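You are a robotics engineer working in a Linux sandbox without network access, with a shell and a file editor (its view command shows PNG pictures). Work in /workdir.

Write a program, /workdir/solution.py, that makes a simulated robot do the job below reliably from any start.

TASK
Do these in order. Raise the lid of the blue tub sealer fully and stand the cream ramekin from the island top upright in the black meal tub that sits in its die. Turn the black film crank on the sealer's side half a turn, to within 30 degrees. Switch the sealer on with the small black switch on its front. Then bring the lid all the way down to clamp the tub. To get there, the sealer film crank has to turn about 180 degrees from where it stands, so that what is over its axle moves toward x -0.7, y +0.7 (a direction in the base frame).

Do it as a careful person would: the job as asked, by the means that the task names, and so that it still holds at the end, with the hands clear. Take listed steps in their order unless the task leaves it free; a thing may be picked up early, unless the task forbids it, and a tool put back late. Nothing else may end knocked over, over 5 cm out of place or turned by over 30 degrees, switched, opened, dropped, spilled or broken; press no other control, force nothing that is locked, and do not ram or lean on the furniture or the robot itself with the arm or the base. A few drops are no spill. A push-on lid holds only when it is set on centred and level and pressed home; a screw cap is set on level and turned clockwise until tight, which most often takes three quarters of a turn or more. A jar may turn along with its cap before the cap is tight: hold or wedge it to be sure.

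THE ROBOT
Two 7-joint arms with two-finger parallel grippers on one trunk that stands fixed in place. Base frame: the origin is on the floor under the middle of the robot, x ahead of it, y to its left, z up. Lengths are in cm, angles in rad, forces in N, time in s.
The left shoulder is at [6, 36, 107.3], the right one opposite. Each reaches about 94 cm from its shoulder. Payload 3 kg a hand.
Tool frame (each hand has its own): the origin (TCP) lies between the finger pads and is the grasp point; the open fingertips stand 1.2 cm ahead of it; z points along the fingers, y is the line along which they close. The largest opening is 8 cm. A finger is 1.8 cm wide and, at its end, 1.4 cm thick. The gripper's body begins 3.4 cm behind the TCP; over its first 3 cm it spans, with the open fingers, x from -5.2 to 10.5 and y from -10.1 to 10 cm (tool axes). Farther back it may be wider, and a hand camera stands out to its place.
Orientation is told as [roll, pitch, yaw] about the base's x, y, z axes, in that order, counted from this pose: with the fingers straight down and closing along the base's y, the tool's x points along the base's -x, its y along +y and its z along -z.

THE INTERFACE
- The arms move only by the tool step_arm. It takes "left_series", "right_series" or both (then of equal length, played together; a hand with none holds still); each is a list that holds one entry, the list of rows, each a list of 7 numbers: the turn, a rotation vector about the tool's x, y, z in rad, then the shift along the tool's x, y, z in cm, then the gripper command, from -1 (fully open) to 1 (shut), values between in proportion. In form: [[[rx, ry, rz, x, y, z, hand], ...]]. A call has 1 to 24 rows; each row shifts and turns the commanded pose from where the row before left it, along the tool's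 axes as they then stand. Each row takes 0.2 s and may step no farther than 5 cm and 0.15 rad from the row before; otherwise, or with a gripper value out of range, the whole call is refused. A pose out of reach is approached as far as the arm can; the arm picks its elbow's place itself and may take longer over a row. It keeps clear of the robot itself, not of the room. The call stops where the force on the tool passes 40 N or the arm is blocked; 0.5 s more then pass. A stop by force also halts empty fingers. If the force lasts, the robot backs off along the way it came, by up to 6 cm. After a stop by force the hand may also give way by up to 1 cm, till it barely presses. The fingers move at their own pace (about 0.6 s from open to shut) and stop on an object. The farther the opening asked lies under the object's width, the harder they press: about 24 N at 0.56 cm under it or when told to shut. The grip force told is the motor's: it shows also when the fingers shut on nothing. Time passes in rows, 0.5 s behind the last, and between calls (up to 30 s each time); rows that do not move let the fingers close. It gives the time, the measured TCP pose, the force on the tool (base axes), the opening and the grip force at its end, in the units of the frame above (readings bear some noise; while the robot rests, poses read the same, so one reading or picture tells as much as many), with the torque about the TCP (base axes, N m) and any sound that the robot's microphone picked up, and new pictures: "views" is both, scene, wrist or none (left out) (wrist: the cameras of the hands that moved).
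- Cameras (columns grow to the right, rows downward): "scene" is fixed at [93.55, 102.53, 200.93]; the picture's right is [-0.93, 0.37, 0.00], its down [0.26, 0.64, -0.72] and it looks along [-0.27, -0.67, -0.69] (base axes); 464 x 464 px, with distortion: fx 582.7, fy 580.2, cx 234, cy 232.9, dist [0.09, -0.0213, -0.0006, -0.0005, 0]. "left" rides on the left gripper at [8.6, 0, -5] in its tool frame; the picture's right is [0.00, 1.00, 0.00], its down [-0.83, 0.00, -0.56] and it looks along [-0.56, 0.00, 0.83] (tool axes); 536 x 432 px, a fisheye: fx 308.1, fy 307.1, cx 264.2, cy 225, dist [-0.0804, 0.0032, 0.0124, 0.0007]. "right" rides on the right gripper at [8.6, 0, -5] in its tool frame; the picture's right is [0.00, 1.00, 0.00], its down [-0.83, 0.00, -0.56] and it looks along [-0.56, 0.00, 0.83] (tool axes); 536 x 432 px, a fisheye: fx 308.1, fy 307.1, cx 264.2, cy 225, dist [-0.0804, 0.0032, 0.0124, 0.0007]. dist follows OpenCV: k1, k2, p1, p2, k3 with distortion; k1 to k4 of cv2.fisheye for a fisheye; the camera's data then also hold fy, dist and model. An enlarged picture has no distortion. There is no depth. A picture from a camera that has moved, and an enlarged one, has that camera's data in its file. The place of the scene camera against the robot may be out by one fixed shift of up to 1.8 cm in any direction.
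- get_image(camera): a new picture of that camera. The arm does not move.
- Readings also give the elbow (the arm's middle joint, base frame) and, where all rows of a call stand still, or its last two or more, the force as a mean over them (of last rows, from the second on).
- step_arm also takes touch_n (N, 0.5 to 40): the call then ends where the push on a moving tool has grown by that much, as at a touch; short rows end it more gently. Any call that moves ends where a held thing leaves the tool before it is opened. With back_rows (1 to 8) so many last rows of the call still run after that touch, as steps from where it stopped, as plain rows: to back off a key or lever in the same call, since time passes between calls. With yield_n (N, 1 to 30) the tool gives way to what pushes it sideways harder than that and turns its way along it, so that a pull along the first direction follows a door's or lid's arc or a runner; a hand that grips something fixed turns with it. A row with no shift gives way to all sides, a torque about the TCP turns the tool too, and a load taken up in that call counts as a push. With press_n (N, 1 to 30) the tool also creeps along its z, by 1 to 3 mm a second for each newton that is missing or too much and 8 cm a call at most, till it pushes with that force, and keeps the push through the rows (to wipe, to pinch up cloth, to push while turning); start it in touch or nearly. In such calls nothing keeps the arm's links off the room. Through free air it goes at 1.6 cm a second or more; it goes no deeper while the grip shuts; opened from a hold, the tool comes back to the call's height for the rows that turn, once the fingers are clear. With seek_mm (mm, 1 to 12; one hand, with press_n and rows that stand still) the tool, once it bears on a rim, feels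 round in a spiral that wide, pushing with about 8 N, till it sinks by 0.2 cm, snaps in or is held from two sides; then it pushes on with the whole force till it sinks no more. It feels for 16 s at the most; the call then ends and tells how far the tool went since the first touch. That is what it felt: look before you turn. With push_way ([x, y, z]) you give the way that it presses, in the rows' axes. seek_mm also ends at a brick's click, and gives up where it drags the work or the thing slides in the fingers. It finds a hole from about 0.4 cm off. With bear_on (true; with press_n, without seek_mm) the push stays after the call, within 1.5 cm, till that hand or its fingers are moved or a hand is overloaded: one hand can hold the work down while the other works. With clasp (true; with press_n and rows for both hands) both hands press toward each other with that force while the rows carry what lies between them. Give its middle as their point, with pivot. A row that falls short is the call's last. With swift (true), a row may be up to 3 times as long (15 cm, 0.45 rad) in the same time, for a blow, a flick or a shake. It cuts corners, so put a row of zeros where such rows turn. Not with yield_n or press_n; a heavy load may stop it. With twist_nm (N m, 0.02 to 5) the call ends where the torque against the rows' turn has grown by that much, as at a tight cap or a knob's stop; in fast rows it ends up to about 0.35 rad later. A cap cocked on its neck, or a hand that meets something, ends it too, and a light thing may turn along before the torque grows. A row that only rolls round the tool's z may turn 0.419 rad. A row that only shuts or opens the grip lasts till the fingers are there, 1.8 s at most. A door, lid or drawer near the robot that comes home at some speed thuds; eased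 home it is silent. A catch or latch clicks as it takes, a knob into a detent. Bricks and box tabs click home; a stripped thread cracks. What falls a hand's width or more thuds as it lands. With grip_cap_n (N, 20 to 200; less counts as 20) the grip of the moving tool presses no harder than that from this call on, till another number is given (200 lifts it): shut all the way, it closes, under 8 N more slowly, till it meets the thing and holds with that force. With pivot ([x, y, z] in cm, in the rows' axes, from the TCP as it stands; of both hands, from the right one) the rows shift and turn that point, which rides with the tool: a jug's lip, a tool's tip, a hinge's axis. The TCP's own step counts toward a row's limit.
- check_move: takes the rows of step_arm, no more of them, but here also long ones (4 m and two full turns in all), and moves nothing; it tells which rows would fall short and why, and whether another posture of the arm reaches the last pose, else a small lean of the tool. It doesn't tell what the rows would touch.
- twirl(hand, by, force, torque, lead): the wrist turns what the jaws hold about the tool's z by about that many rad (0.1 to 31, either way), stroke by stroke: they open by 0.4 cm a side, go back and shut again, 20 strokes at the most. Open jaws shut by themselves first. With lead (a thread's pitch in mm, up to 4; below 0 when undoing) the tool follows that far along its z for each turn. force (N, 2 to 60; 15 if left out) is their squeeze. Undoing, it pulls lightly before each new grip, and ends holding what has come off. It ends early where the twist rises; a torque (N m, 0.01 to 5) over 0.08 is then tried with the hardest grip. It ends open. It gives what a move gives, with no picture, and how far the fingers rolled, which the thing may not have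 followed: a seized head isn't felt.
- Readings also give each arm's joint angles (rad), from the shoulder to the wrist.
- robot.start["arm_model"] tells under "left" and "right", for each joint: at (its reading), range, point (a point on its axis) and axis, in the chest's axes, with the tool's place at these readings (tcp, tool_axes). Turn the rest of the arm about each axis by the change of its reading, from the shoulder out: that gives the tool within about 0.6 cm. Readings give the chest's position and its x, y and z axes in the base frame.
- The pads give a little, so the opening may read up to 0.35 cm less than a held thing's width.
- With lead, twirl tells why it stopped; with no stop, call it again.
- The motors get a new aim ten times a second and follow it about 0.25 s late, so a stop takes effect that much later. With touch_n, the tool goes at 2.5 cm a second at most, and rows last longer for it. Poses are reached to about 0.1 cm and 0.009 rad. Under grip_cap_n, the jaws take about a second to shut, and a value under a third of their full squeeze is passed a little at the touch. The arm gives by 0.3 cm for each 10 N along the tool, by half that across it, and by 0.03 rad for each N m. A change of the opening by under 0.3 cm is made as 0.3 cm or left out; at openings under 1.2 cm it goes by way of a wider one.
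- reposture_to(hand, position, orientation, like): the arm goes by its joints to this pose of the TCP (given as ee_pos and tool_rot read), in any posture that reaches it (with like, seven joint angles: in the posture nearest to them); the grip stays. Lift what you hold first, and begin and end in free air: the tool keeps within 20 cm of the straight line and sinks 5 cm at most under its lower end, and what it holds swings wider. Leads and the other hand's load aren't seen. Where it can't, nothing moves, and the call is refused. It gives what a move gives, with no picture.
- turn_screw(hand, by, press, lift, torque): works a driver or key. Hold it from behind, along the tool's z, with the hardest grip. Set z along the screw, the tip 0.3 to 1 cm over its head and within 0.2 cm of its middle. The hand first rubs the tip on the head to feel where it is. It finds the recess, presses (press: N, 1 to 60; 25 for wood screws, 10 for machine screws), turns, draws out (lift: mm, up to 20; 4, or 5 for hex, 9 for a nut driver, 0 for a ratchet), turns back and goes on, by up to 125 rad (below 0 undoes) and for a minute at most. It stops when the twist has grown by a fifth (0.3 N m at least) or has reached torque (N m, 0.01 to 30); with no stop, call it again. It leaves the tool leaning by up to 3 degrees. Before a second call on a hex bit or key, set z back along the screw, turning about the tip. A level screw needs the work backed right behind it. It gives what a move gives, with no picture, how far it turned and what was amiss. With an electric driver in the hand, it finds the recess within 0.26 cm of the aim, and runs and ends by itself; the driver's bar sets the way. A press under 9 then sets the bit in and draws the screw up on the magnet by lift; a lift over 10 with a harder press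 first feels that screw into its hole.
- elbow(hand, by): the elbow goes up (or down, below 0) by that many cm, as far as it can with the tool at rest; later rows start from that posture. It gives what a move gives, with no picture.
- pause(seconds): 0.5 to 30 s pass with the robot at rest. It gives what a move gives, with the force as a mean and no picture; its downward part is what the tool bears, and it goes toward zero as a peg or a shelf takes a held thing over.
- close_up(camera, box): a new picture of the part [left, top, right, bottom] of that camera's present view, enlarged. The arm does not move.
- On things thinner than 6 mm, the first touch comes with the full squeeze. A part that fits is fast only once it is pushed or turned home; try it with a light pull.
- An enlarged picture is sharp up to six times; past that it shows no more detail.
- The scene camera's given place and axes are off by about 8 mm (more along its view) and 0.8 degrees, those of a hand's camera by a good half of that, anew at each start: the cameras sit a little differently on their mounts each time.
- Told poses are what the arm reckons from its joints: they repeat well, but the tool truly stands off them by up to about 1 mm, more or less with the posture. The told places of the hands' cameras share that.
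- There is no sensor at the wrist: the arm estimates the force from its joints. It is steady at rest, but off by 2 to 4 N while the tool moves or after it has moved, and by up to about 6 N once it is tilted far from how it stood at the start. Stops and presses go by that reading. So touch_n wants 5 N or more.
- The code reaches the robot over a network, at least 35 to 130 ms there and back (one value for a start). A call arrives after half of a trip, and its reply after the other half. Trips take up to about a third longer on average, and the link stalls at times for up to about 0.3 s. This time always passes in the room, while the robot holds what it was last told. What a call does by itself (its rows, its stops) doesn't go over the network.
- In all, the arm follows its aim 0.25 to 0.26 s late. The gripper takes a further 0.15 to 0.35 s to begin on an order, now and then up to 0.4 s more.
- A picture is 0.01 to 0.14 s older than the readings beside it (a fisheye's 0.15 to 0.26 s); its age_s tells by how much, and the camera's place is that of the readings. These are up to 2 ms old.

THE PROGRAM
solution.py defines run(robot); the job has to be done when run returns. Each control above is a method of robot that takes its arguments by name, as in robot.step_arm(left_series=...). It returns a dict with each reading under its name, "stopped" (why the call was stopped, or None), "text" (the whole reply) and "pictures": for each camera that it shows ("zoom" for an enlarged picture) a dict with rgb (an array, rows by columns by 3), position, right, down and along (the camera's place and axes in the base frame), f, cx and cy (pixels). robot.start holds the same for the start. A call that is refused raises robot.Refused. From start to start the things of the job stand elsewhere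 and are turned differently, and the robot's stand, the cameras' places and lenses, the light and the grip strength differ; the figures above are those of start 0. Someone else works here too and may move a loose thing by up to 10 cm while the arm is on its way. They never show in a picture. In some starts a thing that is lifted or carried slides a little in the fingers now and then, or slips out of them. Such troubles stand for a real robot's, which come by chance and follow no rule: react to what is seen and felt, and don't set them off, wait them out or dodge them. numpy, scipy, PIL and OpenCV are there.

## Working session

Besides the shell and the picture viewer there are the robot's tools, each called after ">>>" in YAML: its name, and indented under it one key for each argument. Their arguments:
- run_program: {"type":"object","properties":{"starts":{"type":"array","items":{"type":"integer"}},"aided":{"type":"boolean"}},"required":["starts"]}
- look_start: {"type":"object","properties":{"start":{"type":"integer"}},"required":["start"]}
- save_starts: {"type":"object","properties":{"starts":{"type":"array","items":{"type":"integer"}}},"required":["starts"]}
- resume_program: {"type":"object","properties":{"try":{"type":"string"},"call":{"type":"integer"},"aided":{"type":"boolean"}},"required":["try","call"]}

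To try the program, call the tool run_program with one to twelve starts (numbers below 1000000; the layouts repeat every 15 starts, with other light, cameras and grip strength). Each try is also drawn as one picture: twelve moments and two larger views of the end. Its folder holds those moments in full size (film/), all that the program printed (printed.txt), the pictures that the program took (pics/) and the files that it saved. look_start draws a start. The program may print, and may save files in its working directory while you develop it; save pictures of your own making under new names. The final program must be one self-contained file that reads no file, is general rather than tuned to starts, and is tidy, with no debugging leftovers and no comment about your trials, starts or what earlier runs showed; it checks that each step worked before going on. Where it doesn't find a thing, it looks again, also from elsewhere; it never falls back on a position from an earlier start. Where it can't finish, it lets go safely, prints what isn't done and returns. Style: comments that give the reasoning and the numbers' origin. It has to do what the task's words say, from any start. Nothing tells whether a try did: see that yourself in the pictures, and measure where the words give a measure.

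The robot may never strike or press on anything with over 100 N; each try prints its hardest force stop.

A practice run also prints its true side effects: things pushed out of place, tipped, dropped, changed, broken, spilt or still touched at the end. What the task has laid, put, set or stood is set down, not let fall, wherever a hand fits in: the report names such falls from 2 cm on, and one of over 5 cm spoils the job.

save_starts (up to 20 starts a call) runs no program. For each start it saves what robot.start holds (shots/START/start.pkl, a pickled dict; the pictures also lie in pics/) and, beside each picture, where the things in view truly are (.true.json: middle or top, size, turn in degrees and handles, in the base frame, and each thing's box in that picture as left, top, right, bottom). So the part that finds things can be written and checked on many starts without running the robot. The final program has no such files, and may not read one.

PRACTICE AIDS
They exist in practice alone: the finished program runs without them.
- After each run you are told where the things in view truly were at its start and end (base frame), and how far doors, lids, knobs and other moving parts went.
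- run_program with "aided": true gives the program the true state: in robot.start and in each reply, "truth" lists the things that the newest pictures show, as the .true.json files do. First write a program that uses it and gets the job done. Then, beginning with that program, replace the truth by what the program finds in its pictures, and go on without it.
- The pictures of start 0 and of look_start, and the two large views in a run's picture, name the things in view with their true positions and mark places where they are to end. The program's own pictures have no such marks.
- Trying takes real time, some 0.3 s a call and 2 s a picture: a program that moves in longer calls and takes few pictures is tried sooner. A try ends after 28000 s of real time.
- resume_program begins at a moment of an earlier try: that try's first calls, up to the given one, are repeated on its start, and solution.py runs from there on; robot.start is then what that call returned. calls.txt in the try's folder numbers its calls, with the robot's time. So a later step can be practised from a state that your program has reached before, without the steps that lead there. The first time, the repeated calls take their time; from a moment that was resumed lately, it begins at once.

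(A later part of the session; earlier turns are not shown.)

```bash
cd /workdir && sed -n 960,1410p solution.py
```

```text
def switch_grasps(angles):
    """The lever is pinched by its sides from above; it turns between the pads as it is lifted.

    A twist of 10 degrees adds 0.3 cm to the grip's width; more would not pass for a good grip.
    """
    pitch, slant, twist, flip = grid(range(42, 87, 4), range(-10, 11, 5), [-10, 0, 10], [0, 180])
    hold = spin(X, 90 + pitch) @ spin(Y, slant) @ spin(Z, 90 + twist + flip) @ shift(0, 0, -0.5)
    places = apply(switch_frame(angles), [SWITCH_HOLD])[:, 0]
    return shift(*places.T) @ hold[:, None], 0.03 * abs(slant) + 0.02 * abs(twist)


LID = Hinged("lid", lid_grasps, opening=3.6, width=1.6, squeeze=FIRM, stride=7.0, pace=2.0,
             touched=("lid bar",), sight=shift(-12, 0, 20) @ spin(Y, -60), slack=3)
CRANK = Hinged("crank", crank_grasps, opening=3.6, width=1.8, squeeze=FIRM, stride=10.0, pace=0.7,
               touched=("crank grip",), sight=shift(-15, -13.7, 9) @ spin(Y, -70), slack=8)
# Each newton of squeeze on the lever adds 0.6 N to the lift, for the pads rub as it turns.
SWITCH = Hinged("switch", switch_grasps, opening=2.6, width=1.2, squeeze=LIGHT, stride=12.5,
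                pace=0.25, touched=("switch", "flat things"), sight=DISPLAY @ spin(X, 40), slack=20)


def plan_stroke(pilot, part, first, last):
    """Plans that come in to a part, turn it from the first angle to the last and back off."""
    angles = steps(first, last, part.stride)
    arc, costs = part.grasps(angles)
    arc = pilot.sealer @ arc
    paths = np.concatenate([arc[:, :1] @ BACK_OFF, arc, arc[:, -1:] @ BACK_OFF[::-1]], 1)
    scenes = [pilot.solids(**{part.name: angle}) for angle in np.pad(angles, 2, "edge")]
    return pilot.plan(paths, scenes, part.opening, part.touched, costs)


def next_pause(pilot, part, goal):
    """The angle at which the next stroke toward the goal ends; the parts stay put when let go.

    A turn is rated by its worst stroke, less 0.2 for each new grip.  It is split at its
    quarters only where one stroke leaves little room: scores near 2 mean room everywhere.
    """
    marks = np.linspace(pilot.angles[part.name], goal, 5)

    @cache
    def score(first, last):
        plans = plan_stroke(pilot, part, marks[first], marks[last])
        return plans[0].score if plans else -np.inf

    best, pause = -np.inf, None
    for pauses in (pauses for count in range(4) for pauses in combinations((2, 1, 3), count)):
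        if best > 2.0 - 0.2 * len(pauses):
            break
        ends = sorted([*pauses, 4])
        worst = min(map(score, [0] + ends, ends)) - 0.2 * len(pauses)
        if worst > best:
            best, pause = worst, marks[ends[0]]
    if pause is None:
        raise Failure(f"neither arm reaches the {part.name}")
    return pause


class Stroke:
    """One grip on a hinged part."""

    def __init__(self, pilot, part, last):
        self.pilot, self.body, self.part = pilot, pilot.body, part
        self.first, self.last = pilot.angles[part.name], last
        self.plan = pilot.begin(plan_stroke(pilot, part, self.first, last), part.opening)
        self.hand = self.plan.hand
        self.clicks = self.body.clicks
        self.sealer = pilot.sealer

    def arc(self, angles):
        return self.sealer @ self.part.grasps(np.r_[self.first, angles])[0][self.plan.choice, 1:]

    def place(self):
        return place_of(self.body.tool(self.hand))

    def holds(self):
        return abs(self.body.width(self.hand) - self.part.width) < 0.5

    def take(self):
        # The last 3.5 cm are slow, so that a finger that lands on the part stops gently.
        for pose, pace in zip(self.plan.path[1:], (2.5, 0.25)):
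            if self.body.follow(self.hand, [pose], pace, touch_n=10):
                raise Miss(f"the hand met something on its way to the {self.part.name}")
        # At full speed the finger that comes first would jolt the arm, so the last of the
        # way is closed in the smallest steps that the gripper makes.
        before, openings = self.place(), self.part.width + np.arange(1.2, -0.1, -0.4)
        if self.body.grip(self.hand, *openings, 0, squeeze=self.part.squeeze) or not self.holds():
            raise Miss(f"the fingers missed the {self.part.name}")
        # The part has drawn the hand onto its true place; the whole arc is off by as much.
        self.sealer = shift(*self.place() - before) @ self.sealer

    def move(self, poses):
        """Move with the part in hand and note its angle; gives why the move stopped, or None."""
        stopped = self.body.follow(self.hand, poses, self.part.pace)
        if not self.holds():
            raise Miss(f"the {self.part.name} slipped from the fingers")
        # The arm gives under load, so the part's angle is read from the measured pose.
        low, high = sorted((self.first, self.last))
        near = steps(low - 6, high + 6, self.part.stride / 30)
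        apart = length(place_of(self.arc(near)) - self.place())
        self.pilot.angles[self.part.name] = near[np.argmin(apart)]
        return stopped

    def turn_to(self, angle):
        """Follow the arc, in legs of 45 degrees after which the grip is checked."""
        marks = steps(self.first, angle, 45)
        for leg in zip(marks, marks[1:]):
            if self.move(self.arc(steps(*leg, self.part.stride)[1:])):
                raise Miss(f"the {self.part.name} would not move on")

    def push(self, sense, home):
        """Push the part on (sense +1) or back (-1), ever harder, till it clicks or is home.

        home(angle, force) tells the latter.  The aim is kept straight ahead of the measured
        pose, so that no force goes into the hinge; each step of 0.15 cm adds about 4 N.
        """
        for _ in range(30):
            angle = self.pilot.angles[self.part.name]
            here, ahead = self.arc([angle, angle + sense])
            way = place_of(ahead - here) / length(place_of(ahead - here))
            if self.body.clicks > self.clicks or home(angle, -dot(self.body.force(self.hand), way)):
                return
            lead = dot(place_of(self.body.aim[self.hand]) - self.place(), way) + 0.15
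            if self.move([make_pose(self.place() + lead * way, here[:3, :3])]):
                return

    def release(self):
        here = self.body.tool(self.hand)
        self.body.follow(self.hand, [here])         # takes the strain off the part
        self.body.grip(self.hand, self.part.opening)
        self.body.follow(self.hand, here @ BACK_OFF[::-1])


def display_is_lit(pilot, view):
    """Lit, its red outweighs its green and blue by 35 and more; dark, by 12 at the most."""
    rgb, _ = view.flatten(pilot.sealer @ DISPLAY, 2.5, 1.2, 0.1)
    return np.percentile(np.nan_to_num(rgb[..., 0] - rgb[..., 1:].max(-1)), 75) > 24


def angles_in(views, pilot, part):
    """The angles of a part that fit the views, best first; none if they show too little of it.

    Shine and shadow can cost the true angle a tenth of the scores' range; a fifth is allowed.
    """
    if part is SWITCH:      # too small to measure, but the display tells its state
        return [SWITCH_THROW * any(display_is_lit(pilot, view) for view in views)]
    options = np.arange(0, LID_OPEN + 1, 1.0) if part is LID else np.arange(-60, 300, 4.0)
    states = [{**pilot.angles, part.name: angle} for angle in options]
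    guesses = [(pilot.sealer, state["lid"], state["crank"]) for state in states]
    scores = sum(paint_match(view, guesses) for view in views)
    if np.ptp(scores) < 0.004:
        return []
    least = scores.max() - np.ptp(scores) / 5
    return [options[i] for i in np.argsort(-scores) if scores[i] > least]


def check_part(pilot, part, hand):
    """Look whether a part that was let go stands where it was felt; else note where it does."""
    felt = pilot.angles[part.name]
    views = [pilot.view(hand)] + [pilot.view("scene")] * (part is LID)
    for look in range(3):
        if look:
            views.append(pilot.look(pilot.sealer @ part.sight, 28, (0, 15, 30, 45), views[1:]))
        fitting = angles_in(views, pilot, part)
        if any(abs(angle - felt) < part.slack for angle in fitting):
            pilot.angles[part.name] = felt
            return
        if fitting:
            pilot.angles[part.name] = fitting[0]
    if not fitting:
        raise Failure(f"the {part.name} cannot be seen")


def turn_part(pilot, part, goal, home=None):
    """Turn a part to the goal.  With home (see Stroke.push), the last 3 degrees go by feel."""
    sense = 1 if goal else -1
    for _ in range(8):
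        last = next_pause(pilot, part, goal)
        stroke = Stroke(pilot, part, last)
        try:
            stroke.take()
            if home and last == goal:
                stroke.turn_to(goal - 3 * sense)
                stroke.push(sense, home)
            else:
                stroke.turn_to(last)
        except Miss:
            pilot.shun(stroke.plan)
            raise
        finally:
            stroke.release()
            check_part(pilot, part, stroke.hand)
        if last == goal:
            return
    raise Miss(f"the {part.name} does not follow the hand")


# --------------------------------------------------------------------------------------
# The ramekin.  It is wider than the jaws open, so it is pinched by its wall.
# --------------------------------------------------------------------------------------

PINCH_OPENING = 2.6             # leaves 1 cm on either side of the wall
PINCH_WIDTHS = (0.12, 0.9)      # what a grip on the wall reads
CLEAR_RIM = 0.6                 # a rim in full view scores 0.7 to 0.9, other things up to 0.5
ABOVE, PINCH, OVER_TUB, SET_DOWN = 2, 3, 17, 20     # where these poses lie in a carry's path
CARRIED = np.r_[np.zeros(7), np.linspace(0, 1, 11), np.ones(6)]     # the share of the way at each


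def carry_paths(pilot, rim, random, count):
    """Random paths that pinch the wall, lift the ramekin over the die, set it down and rise.

    They end with the fingers toward one of the tub's ends, where they have room to open.
    The last 0.7 cm of the way down is left to the touch.
    """
    end, flip = random.choice([-1, 1], count), random.choice([0, 180], count)
    # Past a lean of 24 degrees the hand comes too low.  Where reach is short, the ramekin may
    # stand off the tub's middle, as far as ramekin and fingers stay clear of its round corners.
    turn, askew, lean, along, forward = (random.uniform(*ends, count) for ends in (
        (-140, 140), (-30, 30), (-24, 24), (-0.5, 2.0), (0, 0.5)))
    # The pads take the wall 1.3 cm under the rim and lean as it does, so it hangs level.
    hold = shift(0, 3.73, 2.7) @ spin(X, -RAMEKIN_TAPER) @ spin(Y, 180 + lean) @ spin(Z, flip)
    start = apply(np.linalg.inv(pilot.sealer), [rim])[0] - (0, 0, RAMEKIN_HEIGHT)
    way = start + CARRIED[:, None] * (TUB_FLOOR - start)
    # It is china, so it stays low, just clear of the flat things, till the sealer is near.
    over = np.interp(way[7:OVER_TUB + 1, Y], (17, 25), (TUB_RIM + 3, 4.5))
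    height = np.r_[start[Z] + np.array([10.5, 7, 4, 0]), np.linspace(start[Z], over[0], 5)[1:-1],
                   over, TUB_FLOOR[Z] + np.array([4.5, 2.5, 0.7, 3, 6, 10.5])]
    places = shift(way[:, X] + np.outer(end * along, CARRIED),
                   way[:, Y] + np.outer(forward, CARRIED), height)
    headings = spin(Z, (90 * end + askew)[:, None] - np.outer(turn, 1 - CARRIED))
    costs = 0.3 * (lean / 30) ** 2 + 0.15 * (askew / 30) ** 2 + 0.1 * along**2
    return pilot.sealer @ places @ headings @ hold[:, None], costs


def plan_carry(pilot, rim):
    """The search goes on while the best plan leaves little room, but is content with ever less."""
    solids = pilot.solids()
    del solids["ramekin"]
    random = np.random.default_rng(0)
    plans = []
    for enough in np.linspace(2.3, 1.0, 20):
        paths, costs = carry_paths(pilot, rim, random, 2000)
        plans += pilot.plan(paths, [solids] * len(CARRIED), PINCH_OPENING,
                            ("flat things", "die", "tub flange"), costs)
        plans.sort(key=lambda plan: -plan.score)
        if plans and plans[0].score > enough:
            break
    return plans


def rim_near(view, plane, half_x, half_y, least=CLEAR_RIM):
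    """The middle of the ramekin's rim near a level plane's origin, or None."""
    cell = max(0.1, length(place_of(plane) - place_of(view.pose)) / 220)    # about 1.4 pixels
    rims = find_rims(view, plane, half_x, half_y, cell)
    return rims[0][1] if rims and rims[0][0] > least else None


def rim_in_tub(pilot, view):
    return rim_near(view, pilot.sealer @ shift(*TUB_FLOOR) @ shift(0, 0, RAMEKIN_HEIGHT), 5, 3)


def search(pilot):
    """The middle of the rim: on the island before the sealer or, after a slip, in or on the tub."""
    island = pilot.sealer @ shift(0, 38, RAMEKIN_HEIGHT)
    tub = pilot.sealer @ shift(0, 10, TUB_RIM + RAMEKIN_HEIGHT)
    views = []
    for target, distance in ((island, 40), (tub, 30), (island, 50), (island, 35), (tub, 25)):
        view = pilot.look(target, distance, (0, 15, 30), views)
        for rim in (rim_near(view, island, 26, 28), rim_in_tub(pilot, view),
                    rim_near(view, tub, 13, 10)):
            if rim is not None:
                return rim
        views.append(view)
    raise Failure("the ramekin was not found standing upright")


def holds_wall(body, hand):
    return PINCH_WIDTHS[0] < body.width(hand) < PINCH_WIDTHS[1]


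def pick_up(pilot, rim):
    """Pinch the ramekin, which may be moved until the last moment; gives hand and path."""
    body = pilot.body
    for _ in range(4):
        plan = pilot.begin(plan_carry(pilot, rim), PINCH_OPENING)
        hand = plan.hand
        seen = rim_near(pilot.view(hand), shift(*rim), 12, 12)
        if seen is None:
            raise Miss("the ramekin is not where it was seen")
        moved, rim = seen - rim, seen
        if length(moved) > 2:       # too far for the plan to hold
            continue
        path = shift(*np.outer(moved, 1 - CARRIED)) @ plan.path
        # From just above, the fingers hide part of the rim, so it scores less.
        if (not body.follow(hand, path[:ABOVE + 1], touch_n=8)
                and rim_near(pilot.view(hand), shift(*rim), 0.8, 0.8, 0.35) is not None
                and not body.follow(hand, [path[PINCH]], 0.5, touch_n=6)
                and not body.grip(hand, 0) and holds_wall(body, hand)):
            return hand, path
        body.grip(hand, PINCH_OPENING)
        body.follow(hand, path[ABOVE::-1])
        seen = rim_near(pilot.view(hand), shift(*rim), 12, 12)
        if seen is None:
            break
        if length(seen - rim) < 0.8:    # it has not been moved, so the fault is this grasp's
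            pilot.shun(plan)
        rim = seen
    raise Miss("the fingers missed the ramekin")


def lower(body, hand, pose):
    """Sink toward a pose till the ramekin touches; tells whether it stands at about that height.

    It may hang up to 2 cm lower than it was pinched; the tub's flange would stop it 4 cm early.
    """
    if not body.follow(hand, [shift(0, 0, 1) @ pose], 0.5, touch_n=6):
        body.follow(hand, [shift(0, 0, -2) @ pose], 0.2, touch_n=6)
    return holds_wall(body, hand) and body.tool(hand)[Z, 3] < pose[Z, 3] + 2


def carry(pilot, hand, path):
    """Set the ramekin down in the tub.  Where the way is barred, it is taken back."""
    body = pilot.body
    arrived = (not body.follow(hand, path[PINCH + 1:OVER_TUB + 1], 2.0)
               and lower(body, hand, path[SET_DOWN]))
    if not arrived and holds_wall(body, hand):
        passed = np.argmin(length(place_of(path[PINCH + 1:SET_DOWN]) - place_of(body.tool(hand))))
        body.follow(hand, path[PINCH + max(passed, 1):PINCH:-1], 2.0)
        lower(body, hand, path[PINCH])
    body.grip(hand, PINCH_OPENING)
    here = body.tool(hand)
    body.follow(hand, [shift(0, 0, path[-1, Z, 3] - here[Z, 3]) @ here])
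    if not arrived:
        raise Miss("the ramekin did not reach the tub")
    if rim_in_tub(pilot, pilot.view(hand)) is None:
        raise Miss("the ramekin is not seen standing in the tub")


# --------------------------------------------------------------------------------------
# The job.  A step that raises Miss is taken again, from whatever state it has left.
# --------------------------------------------------------------------------------------

ATTEMPTS = 5


def survey(pilot, views, hands):
    """Look closely at the label with one of the hands till three of its views fit the others.

    That settles the sealer's frame and the mount of that hand's camera; gives those views.
    """
    close = []
    for _ in range(7):
        close.append(pilot.look(label_frame(pilot.sealer), 26, (10, 25, 40), close, hands))
        hands = [close[-1].camera]
        if pilot.doubt:
            pilot.sealer = find_sealer(views + close)
        sightings = [(view, label_edges(view, pilot.sealer)) for view in views + close]
        sightings = [(view, rays) for view, rays in sightings if rays is not None]
        while sum(view in close for view, _ in sightings) >= 3:
            sealer, corrections, misfits = fit_sealer(pilot.sealer, sightings)
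            if max(misfits) < 0.15:     # half as much again as the arm's own error
                pilot.sealer, pilot.doubt = sealer, 0.0
                pilot.corrections.update(corrections)
                return close
            del sightings[np.argmax(misfits)]
    raise Miss("the views of the sealer do not agree")


def locate_sealer(pilot):
    views = [pilot.view(camera, picture) for camera, picture in pilot.first_pictures.items()]
    pilot.sealer = find_sealer(views)
    for turn in (0.0, -0.9, 0.9):
        if pilot.sealer is None:
            for hand in HANDS:
                pilot.travel(hand, PARKED + turn * np.eye(7)[0])
            views = [pilot.view(camera) for camera in CAMERAS]
            pilot.sealer = find_sealer(views)
    if pilot.sealer is None:
        raise Failure("the sealer was not found")
    close = survey(pilot, views, HANDS)
    with suppress(Miss):        # an arm that cannot look at the label cannot load the tub either
        survey(pilot, views + close, [OTHER[close[0].camera]])


def raise_lid(pilot):
    # On its way the lid resists with about 10 N; 18 N near the end is its back stop.
    turn_part(pilot, LID, LID_OPEN, lambda angle, force: angle > LID_OPEN - 1 and force > 18)
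    if pilot.angles["lid"] < LID_OPEN - 1.5:
        raise Miss("the lid is not fully up")


def load_ramekin(pilot):
    carry(pilot, *pick_up(pilot, search(pilot)))
    pilot.loaded = True


def wind_film(pilot):
    turn_part(pilot, CRANK, 180)
    if abs(pilot.angles["crank"] - 180) > 15:       # half of what the task allows
        raise Miss("the crank has not made half a turn")


def switch_on(pilot):
    # Past its middle the lever snaps over by itself, at the latest when it is let go.
    turn_part(pilot, SWITCH, SWITCH_THROW, lambda angle, force: angle > SWITCH_THROW - 8)
    if pilot.angles["switch"] < SWITCH_THROW / 2:
        raise Miss("the display does not light up")


def clamp_lid(pilot):
    turn_part(pilot, LID, 0, lambda angle, force: angle < -0.5)
    if pilot.angles["lid"] > LID_REST / 2:
        raise Miss("the lid's latch has not taken")


def clear_hands(pilot):
    if not all([pilot.park(hand) for hand in HANDS]):
        raise Miss("found no clear way back")


STEPS = {"find the sealer": locate_sealer,
         "raise the lid": raise_lid,
         "stand the ramekin in the tub": load_ramekin,
         "turn the film crank": wind_film,
         "switch the sealer on": switch_on,
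         "clamp the lid": clamp_lid,
         "take the hands clear": clear_hands}


def persist(step, pilot):
    for _ in range(ATTEMPTS - 1):
        try:
            return step(pilot)
        except Miss as miss:
            print(f"Trying again: {miss}.")
    return step(pilot)


def run(robot):
    pilot = Pilot(Body(robot))
    for done, step in enumerate(STEPS.values()):
        try:
            persist(step, pilot)
        except (Failure, robot.Refused) as reason:
            # Every grip has been let go by now, on the way out of the step.
            print(f"Stopped: {reason}.  Not done: {', '.join(list(STEPS)[done:])}.")
            if pilot.sealer is not None:
                for hand in HANDS:
                    pilot.park(hand)
            return
    print("Done: ramekin in the tub, crank turned, sealer on, lid clamped.")
```

>>> run_program:
  starts: [210,211,212,213,214,215,216,217]
  aided: false

```text
start 210: the program ran to its end; ended at 260 s after 177 calls; force stops 1, the hardest at 40 N; side effects: none; picture: runs/026_start210/film.png
truly, at the start (base frame, cm): sealer lid middle [83.9, 23.7, 101.6], turned to 3.0 degrees (shut 0.0, open 85.0); ramekin middle [67.9, 31.6, 90.0], turned 170.0 degrees; sealer film crank middle [94.6, 11.6, 97.2], turned to -0.0 degrees (shut 0.0, open 360.0); tub sealer power switch middle [81.0, 40.7, 90.9], turned to -0.0 degrees (shut 0.0, open 50.0)
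truly, at the end (base frame, cm): sealer lid middle [83.9, 23.6, 101.1], turned to 0.1 degrees (shut 0.0, open 85.0); sealer film crank middle [94.6, 11.6, 96.8], turned to 180.9 degrees (shut 0.0, open 360.0); tub sealer power switch middle [81.0, 40.7, 92.3], turned to 49.8 degrees (shut 0.0, open 50.0)
truly, parts that move: sealer lid turns from 0 (shut) to 85 (open) degrees: 3 at the start, 0.1 to 85 on the way, 0.1 at the end; sealer film crank turns from 0 (shut) to 360 (open) degrees: -0 at the start, -0 to 180.9 on the way, 180.9 at the end; tub sealer power switch turns from 0 (shut) to 50 (open) degrees: -0 at the start, -0 to 49.8 on the way, 49.8 at the end; printer roll cover turns from 0 (shut) to 95 (open) degrees: -0 at the start, -0 to -0 on the way, -0 at the end; thermometer switch slides from 0 (shut) to 12 (open) mm: 0 at the start, 0 to 0 on the way, 0 at the end; label printer print button slides from 0 (shut) to 5 (open) mm: -0 at the start, -0 to -0 on the way, -0 at the end; spray bottle trigger turns from 0 (shut) to 20 (open) degrees: -0 at the start, -0 to -0 on the way, -0 at the end; label printer power switch turns from 0 (shut) to 50 (open) degrees: -0 at the start, -0 to -0 on the way, -0 at the end
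Done: ramekin in the tub, crank turned, sealer on, lid clamped.

start 211: the program ran to its end; ended at 254 s after 175 calls; force stops 0; side effects: none; picture: runs/026_start211/film.png
truly, at the start (base frame, cm): sealer lid middle [71.0, 2.4, 101.6], turned to 3.0 degrees (shut 0.0, open 85.0); ramekin middle [59.7, 31.3, 90.0], turned 3.0 degrees; sealer film crank middle [70.0, -13.7, 97.2], turned to -0.0 degrees (shut 0.0, open 360.0); tub sealer power switch middle [81.0, 16.4, 90.9], turned to -0.0 degrees (shut 0.0, open 50.0)
truly, at the end (base frame, cm): sealer lid middle [71.0, 2.4, 101.1], turned to 0.1 degrees (shut 0.0, open 85.0); sealer film crank middle [70.0, -13.7, 96.8], turned to 180.6 degrees (shut 0.0, open 360.0); tub sealer power switch middle [81.0, 16.4, 92.3], turned to 49.9 degrees (shut 0.0, open 50.0)
truly, parts that move: sealer lid turns from 0 (shut) to 85 (open) degrees: 3 at the start, -0 to 85 on the way, 0.1 at the end; sealer film crank turns from 0 (shut) to 360 (open) degrees: -0 at the start, -0 to 180.6 on the way, 180.6 at the end; tub sealer power switch turns from 0 (shut) to 50 (open) degrees: -0 at the start, -0 to 49.9 on the way, 49.9 at the end; label printer print button slides from 0 (shut) to 5 (open) mm: -0 at the start, -0 to -0 on the way, -0 at the end; printer roll cover turns from 0 (shut) to 95 (open) degrees: -0 at the start, -0 to -0 on the way, -0 at the end; spray bottle trigger turns from 0 (shut) to 20 (open) degrees: -0 at the start, -0 to -0 on the way, -0 at the end; label printer power switch turns from 0 (shut) to 50 (open) degrees: -0 at the start, -0 to -0 on the way, -0 at the end; thermometer switch slides from 0 (shut) to 12 (open) mm: 0 at the start, 0 to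 0 on the way, 0 at the end
Done: ramekin in the tub, crank turned, sealer on, lid clamped.

start 212: the program ran to its end; ended at 267 s after 180 calls; force stops 0; side effects: none; picture: runs/026_start212/film.png
truly, at the start (base frame, cm): sealer lid middle [71.0, 2.4, 101.6], turned to 3.0 degrees (shut 0.0, open 85.0); ramekin middle [62.5, 29.4, 90.0], turned 58.0 degrees; sealer film crank middle [70.0, -13.7, 97.2], turned to -0.0 degrees (shut 0.0, open 360.0); tub sealer power switch middle [81.0, 16.4, 90.9], turned to -0.0 degrees (shut 0.0, open 50.0)
truly, at the end (base frame, cm): sealer lid middle [71.0, 2.4, 101.1], turned to 0.1 degrees (shut 0.0, open 85.0); sealer film crank middle [70.0, -13.7, 96.8], turned to 179.7 degrees (shut 0.0, open 360.0); tub sealer power switch middle [81.0, 16.4, 92.3], turned to 49.9 degrees (shut 0.0, open 50.0)
truly, parts that move: sealer lid turns from 0 (shut) to 85 (open) degrees: 3 at the start, -0 to 85 on the way, 0.1 at the end; sealer film crank turns from 0 (shut) to 360 (open) degrees: -0 at the start, -0 to 179.7 on the way, 179.7 at the end; tub sealer power switch turns from 0 (shut) to 50 (open) degrees: -0 at the start, -0 to 49.9 on the way, 49.9 at the end; label printer print button slides from 0 (shut) to 5 (open) mm: -0 at the start, -0 to -0 on the way, -0 at the end; printer roll cover turns from 0 (shut) to 95 (open) degrees: -0 at the start, -0 to -0 on the way, -0 at the end; spray bottle trigger turns from 0 (shut) to 20 (open) degrees: -0 at the start, -0 to -0 on the way, -0 at the end; label printer power switch turns from 0 (shut) to 50 (open) degrees: -0 at the start, -0 to -0 on the way, -0 at the end; fork drawer slides from 0 (shut) to 384 (open) mm: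 0 at the start, 0 to 0 on the way, 0 at the end
Done: ramekin in the tub, crank turned, sealer on, lid clamped.

start 213: the program ran to its end; ended at 268 s after 181 calls; force stops 0; side effects: none; picture: runs/026_start213/film.png
truly, at the start (base frame, cm): sealer lid middle [71.0, -27.6, 101.6], turned to 3.0 degrees (shut 0.0, open 85.0); ramekin middle [61.7, 5.9, 90.0], turned 90.0 degrees; sealer film crank middle [70.0, -43.7, 97.2], turned to -0.0 degrees (shut 0.0, open 360.0); tub sealer power switch middle [81.0, -13.6, 90.9], turned to -0.0 degrees (shut 0.0, open 50.0)
truly, at the end (base frame, cm): sealer lid middle [71.0, -27.6, 101.1], turned to 0.1 degrees (shut 0.0, open 85.0); sealer film crank middle [70.0, -43.7, 96.8], turned to 184.8 degrees (shut 0.0, open 360.0); tub sealer power switch middle [81.0, -13.6, 92.3], turned to 49.8 degrees (shut 0.0, open 50.0)
truly, parts that move: sealer lid turns from 0 (shut) to 85 (open) degrees: 3 at the start, -0 to 85 on the way, 0.1 at the end; sealer film crank turns from 0 (shut) to 360 (open) degrees: -0 at the start, -2.5 to 184.8 on the way, 184.8 at the end; tub sealer power switch turns from 0 (shut) to 50 (open) degrees: -0 at the start, -0 to 49.8 on the way, 49.8 at the end; label printer print button slides from 0 (shut) to 5 (open) mm: -0 at the start, -0 to -0 on the way, -0 at the end; printer roll cover turns from 0 (shut) to 95 (open) degrees: -0 at the start, -0 to -0 on the way, -0 at the end; spray bottle trigger turns from 0 (shut) to 20 (open) degrees: -0 at the start, -0 to -0 on the way, -0 at the end; thermometer switch slides from 0 (shut) to 12 (open) mm: 0 at the start, 0 to 0 on the way, 0 at the end; label printer power switch turns from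 0 (shut) to 50 (open) degrees: -0 at the start, -0 to -0 on the way, -0 at the end
Done: ramekin in the tub, crank turned, sealer on, lid clamped.

start 214: the program ran to its end; ended at 271 s after 190 calls; force stops 0; side effects: none; picture: runs/026_start214/film.png
truly, at the start (base frame, cm): sealer lid middle [30.7, -69.7, 101.6], turned to 3.0 degrees (shut 0.0, open 85.0); ramekin middle [36.8, -42.3, 90.0], turned -135.0 degrees; sealer film crank middle [18.6, -80.4, 97.2], turned to -0.0 degrees (shut 0.0, open 360.0); tub sealer power switch middle [47.7, -66.8, 90.9], turned to -0.0 degrees (shut 0.0, open 50.0)
truly, at the end (base frame, cm): sealer lid middle [30.7, -69.7, 101.1], turned to 0.1 degrees (shut 0.0, open 85.0); ramekin middle [30.8, -69.3, 96.9], turned -150.0 degrees; sealer film crank middle [18.7, -80.4, 96.8], turned to 178.0 degrees (shut 0.0, open 360.0); tub sealer power switch middle [47.7, -66.8, 92.3], turned to 49.9 degrees (shut 0.0, open 50.0)
truly, parts that move: sealer lid turns from 0 (shut) to 85 (open) degrees: 3 at the start, 0.1 to 85 on the way, 0.1 at the end; sealer film crank turns from 0 (shut) to 360 (open) degrees: -0 at the start, -0.6 to 178.2 on the way, 178 at the end; tub sealer power switch turns from 0 (shut) to 50 (open) degrees: -0 at the start, -0 to 49.9 on the way, 49.9 at the end; label printer print button slides from 0 (shut) to 5 (open) mm: -0 at the start, -0 to -0 on the way, -0 at the end; spray bottle trigger turns from 0 (shut) to 20 (open) degrees: -0 at the start, -0 to -0 on the way, -0 at the end; printer roll cover turns from 0 (shut) to 95 (open) degrees: -0 at the start, -0 to -0 on the way, -0 at the end; label printer power switch turns from 0 (shut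) to 50 (open) degrees: -0 at the start, -0 to -0 on the way, -0 at the end; thermometer switch slides from 0 (shut) to 12 (open) mm: 0 at the start, 0 to 0 on the way, 0 at the end
Done: ramekin in the tub, crank turned, sealer on, lid clamped.

start 215: the program ran to its end; ended at 263 s after 171 calls; force stops 0; side effects: none; picture: runs/026_start215/film.png
truly, at the start (base frame, cm): sealer lid middle [69.7, 30.7, 101.6], turned to 3.0 degrees (shut 0.0, open 85.0); ramekin middle [40.0, 48.1, 90.0], turned 138.0 degrees; meal tub middle [69.3, 31.1, 96.7], turned 45.0 degrees; sealer film crank middle [80.4, 18.6, 97.2], turned to -0.0 degrees (shut 0.0, open 360.0); tub sealer power switch middle [66.9, 47.7, 90.9], turned to -0.0 degrees (shut 0.0, open 50.0)
truly, at the end (base frame, cm): sealer lid middle [69.7, 30.7, 101.1], turned to 0.1 degrees (shut 0.0, open 85.0); sealer film crank middle [80.4, 18.6, 96.8], turned to 178.5 degrees (shut 0.0, open 360.0); tub sealer power switch middle [66.9, 47.7, 92.3], turned to 49.8 degrees (shut 0.0, open 50.0)
truly, parts that move: sealer lid turns from 0 (shut) to 85 (open) degrees: 3 at the start, 0 to 85 on the way, 0.1 at the end; sealer film crank turns from 0 (shut) to 360 (open) degrees: -0 at the start, -0 to 178.5 on the way, 178.5 at the end; tub sealer power switch turns from 0 (shut) to 50 (open) degrees: -0 at the start, -0 to 49.8 on the way, 49.8 at the end; label printer print button slides from 0 (shut) to 5 (open) mm: -0 at the start, -0 to -0 on the way, -0 at the end; printer roll cover turns from 0 (shut) to 95 (open) degrees: -0 at the start, -0 to -0 on the way, -0 at the end; label printer power switch turns from 0 (shut) to 50 (open) degrees: -0 at the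 start, -0 to -0 on the way, -0 at the end; spray bottle trigger turns from 0 (shut) to 20 (open) degrees: -0 at the start, -0 to -0 on the way, -0 at the end; kitchen scale tare button slides from 0 (shut) to 2 (open) mm: -0 at the start, -0 to -0 on the way, -0 at the end
Done: ramekin in the tub, crank turned, sealer on, lid clamped.

start 216: the program ran to its end; ended at 255 s after 178 calls; force stops 0; side effects: none; picture: runs/026_start216/film.png
truly, at the start (base frame, cm): sealer lid middle [69.7, 30.7, 101.6], turned to 3.0 degrees (shut 0.0, open 85.0); ramekin middle [39.5, 39.9, 90.0], turned -3.0 degrees; meal tub middle [69.3, 31.1, 96.7], turned 45.0 degrees; sealer film crank middle [80.4, 18.6, 97.2], turned to -0.0 degrees (shut 0.0, open 360.0); tub sealer power switch middle [66.9, 47.7, 90.9], turned to -0.0 degrees (shut 0.0, open 50.0)
truly, at the end (base frame, cm): sealer lid middle [69.7, 30.7, 101.1], turned to 0.1 degrees (shut 0.0, open 85.0); sealer film crank middle [80.4, 18.6, 96.8], turned to 179.9 degrees (shut 0.0, open 360.0); tub sealer power switch middle [66.9, 47.7, 92.3], turned to 49.8 degrees (shut 0.0, open 50.0)
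truly, parts that move: sealer lid turns from 0 (shut) to 85 (open) degrees: 3 at the start, -0 to 85 on the way, 0.1 at the end; sealer film crank turns from 0 (shut) to 360 (open) degrees: -0 at the start, -0 to 179.9 on the way, 179.9 at the end; tub sealer power switch turns from 0 (shut) to 50 (open) degrees: -0 at the start, -0 to 49.8 on the way, 49.8 at the end; label printer print button slides from 0 (shut) to 5 (open) mm: -0 at the start, -0 to -0 on the way, -0 at the end; printer roll cover turns from 0 (shut) to 95 (open) degrees: -0 at the start, -0 to -0 on the way, -0 at the end; label printer power switch turns from 0 (shut) to 50 (open) degrees: -0 at the start, -0 to -0 on the way, -0 at the end; spray bottle trigger turns from 0 (shut) to 20 (open) degrees: -0 at the start, -0 to -0 on the way, -0 at the end; thermometer switch slides from 0 (shut) to 12 (open) mm: 0 at the start, 0 to 0 on the way, 0 at the end
Done: ramekin in the tub, crank turned, sealer on, lid clamped.

start 217: the program ran to its end; ended at 264 s after 181 calls; force stops 0; side effects: none; picture: runs/026_start217/film.png
truly, at the start (base frame, cm): sealer lid middle [69.7, 37.8, 101.6], turned to 3.0 degrees (shut 0.0, open 85.0); ramekin middle [50.6, 56.6, 90.0], turned -121.0 degrees; sealer film crank middle [80.4, 25.7, 97.2], turned to -0.0 degrees (shut 0.0, open 360.0); tub sealer power switch middle [66.9, 54.8, 90.9], turned to -0.0 degrees (shut 0.0, open 50.0)
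truly, at the end (base frame, cm): sealer lid middle [69.7, 37.8, 101.1], turned to 0.1 degrees (shut 0.0, open 85.0); sealer film crank middle [80.4, 25.7, 96.8], turned to 175.6 degrees (shut 0.0, open 360.0); tub sealer power switch middle [66.9, 54.8, 92.3], turned to 49.9 degrees (shut 0.0, open 50.0)
truly, parts that move: sealer lid turns from 0 (shut) to 85 (open) degrees: 3 at the start, -0 to 85 on the way, 0.1 at the end; sealer film crank turns from 0 (shut) to 360 (open) degrees: -0 at the start, -2.3 to 175.6 on the way, 175.6 at the end; tub sealer power switch turns from 0 (shut) to 50 (open) degrees: -0 at the start, -0 to 49.9 on the way, 49.9 at the end; label printer print button slides from 0 (shut) to 5 (open) mm: -0 at the start, -0 to -0 on the way, -0 at the end; printer roll cover turns from 0 (shut) to 95 (open) degrees: -0 at the start, -0 to -0 on the way, -0 at the end; thermometer switch slides from 0 (shut) to 12 (open) mm: 0 at the start, 0 to 0 on the way, 0 at the end; spray bottle trigger turns from 0 (shut) to 20 (open) degrees: -0 at the start, -0 to -0 on the way, -0 at the end; label printer power switch turns from 0 (shut) to 50 (open) degrees: -0 at the start, -0 to -0 on the way, -0 at the end
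Done: ramekin in the tub, crank turned, sealer on, lid clamped.
```

View /workdir/runs/026_start210/film.png

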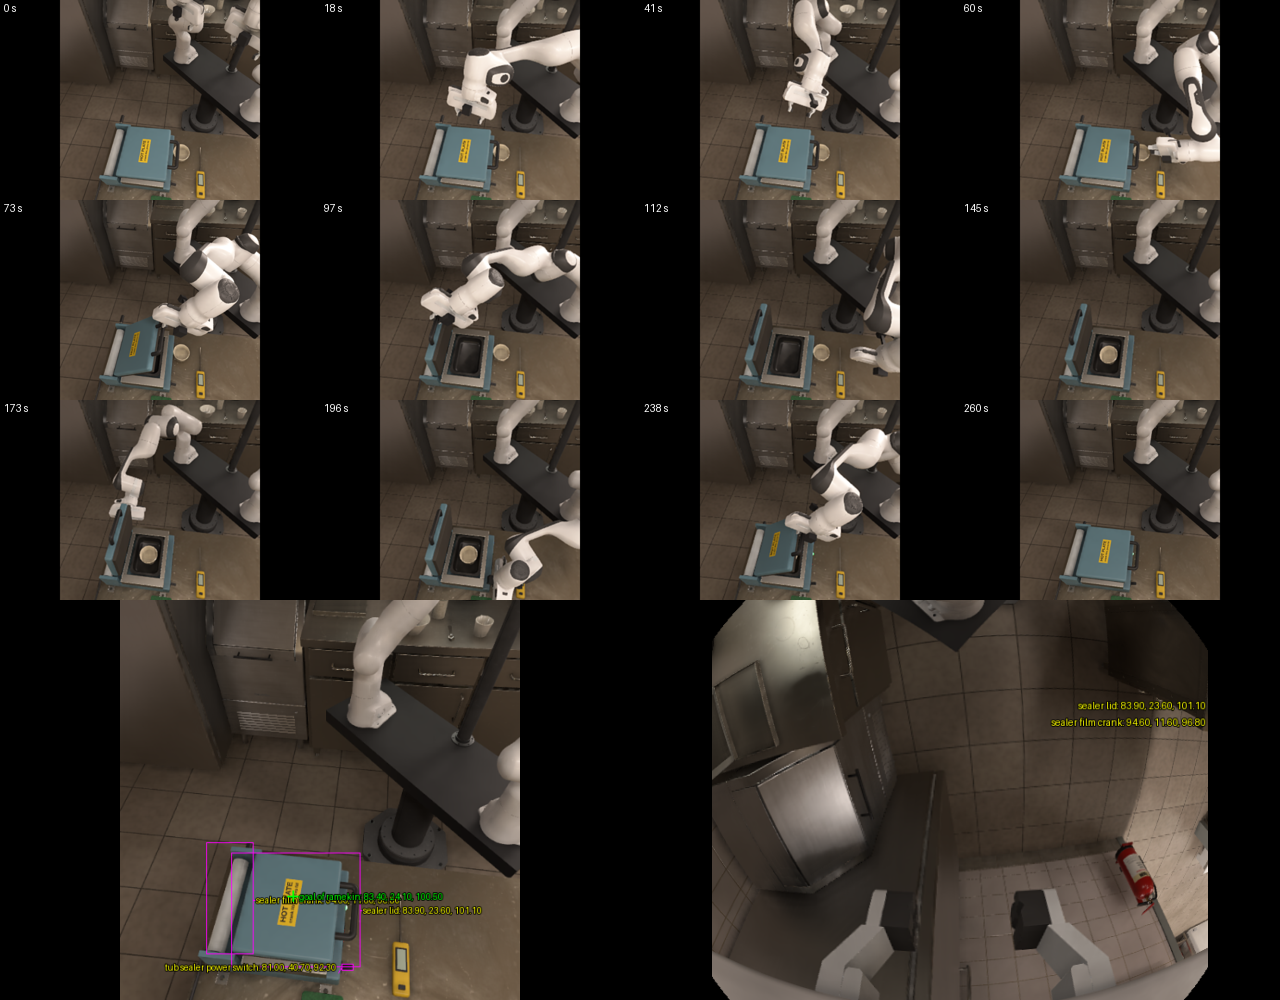

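```bash
cd /workdir && ls runs/026_start210 runs/026_start210/pics runs/026_start210/film && cat dev/mont.py && grep -n -i "stop" runs/026_start210/calls.txt | cut -c1-300; tail -15 runs/026_start210/calls.txt | cut -c1-220
```

```text
runs/026_start210:
calls.txt
film
film.png
pics
printed.txt
solution.py

runs/026_start210/film:
00_0s.png
01_18s.png
02_41s.png
03_60s.png
04_73s.png
05_97s.png
06_112s.png
07_145s.png
08_173s.png
09_196s.png
10_238s.png
11_260s.png

runs/026_start210/pics:
000_left.json
000_left.png
000_right.json
000_right.png
000_scene.json
000_scene.png
008_left.json
008_left.png
017_left.json
017_left.png
023_left.json
023_left.png
033_right.json
033_right.png
037_right.json
037_right.png
041_right.json
041_right.png
062_left.json
062_left.png
063_scene.json
063_scene.png
092_left.json
092_left.png
093_scene.json
093_scene.png
098_left.json
098_left.png
105_left.json
105_left.png
108_left.json
108_left.png
118_left.json
118_left.png
141_right.json
141_right.png
142_scene.json
142_scene.png
162_left.json
162_left.png
163_scene.json
163_scene.png
177_left.json
177_left.png
178_scene.json
178_scene.png
203_left.json
203_left.png
204_scene.json
204_scene.png
import sys,pickle,numpy as np
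from PIL import Image
def load(f): return Image.fromarray(pickle.load(open(f,'rb'))['rgb']) if f.endswith('.pkl') else Image.open(f).convert('RGB')
n=int(sys.argv[1]); ims=[load(f) for f in sys.argv[2:]]
w=max(i.width for i in ims);h=max(i.height for i in ims)
M=Image.new('RGB',(w*n,h*((len(ims)+n-1)//n)))
for i,im in enumerate(ims): M.paste(im,(i%n*w,i//n*h))
M.save('/workdir/pics/m.png')
163 245.1 s step_arm
164 245.8 s step_arm
165 246.6 s step_arm
166 247.4 s step_arm
167 248.2 s step_arm
168 249.0 s step_arm
169 250.2 s step_arm
170 251.0 s step_arm
171 252.2 s step_arm
172 253.5 s step_arm
173 253.6 s get_image
174 253.7 s get_image
175 256.1 s reposture_to
176 257.9 s reposture_to
177 259.6 s reposture_to
```

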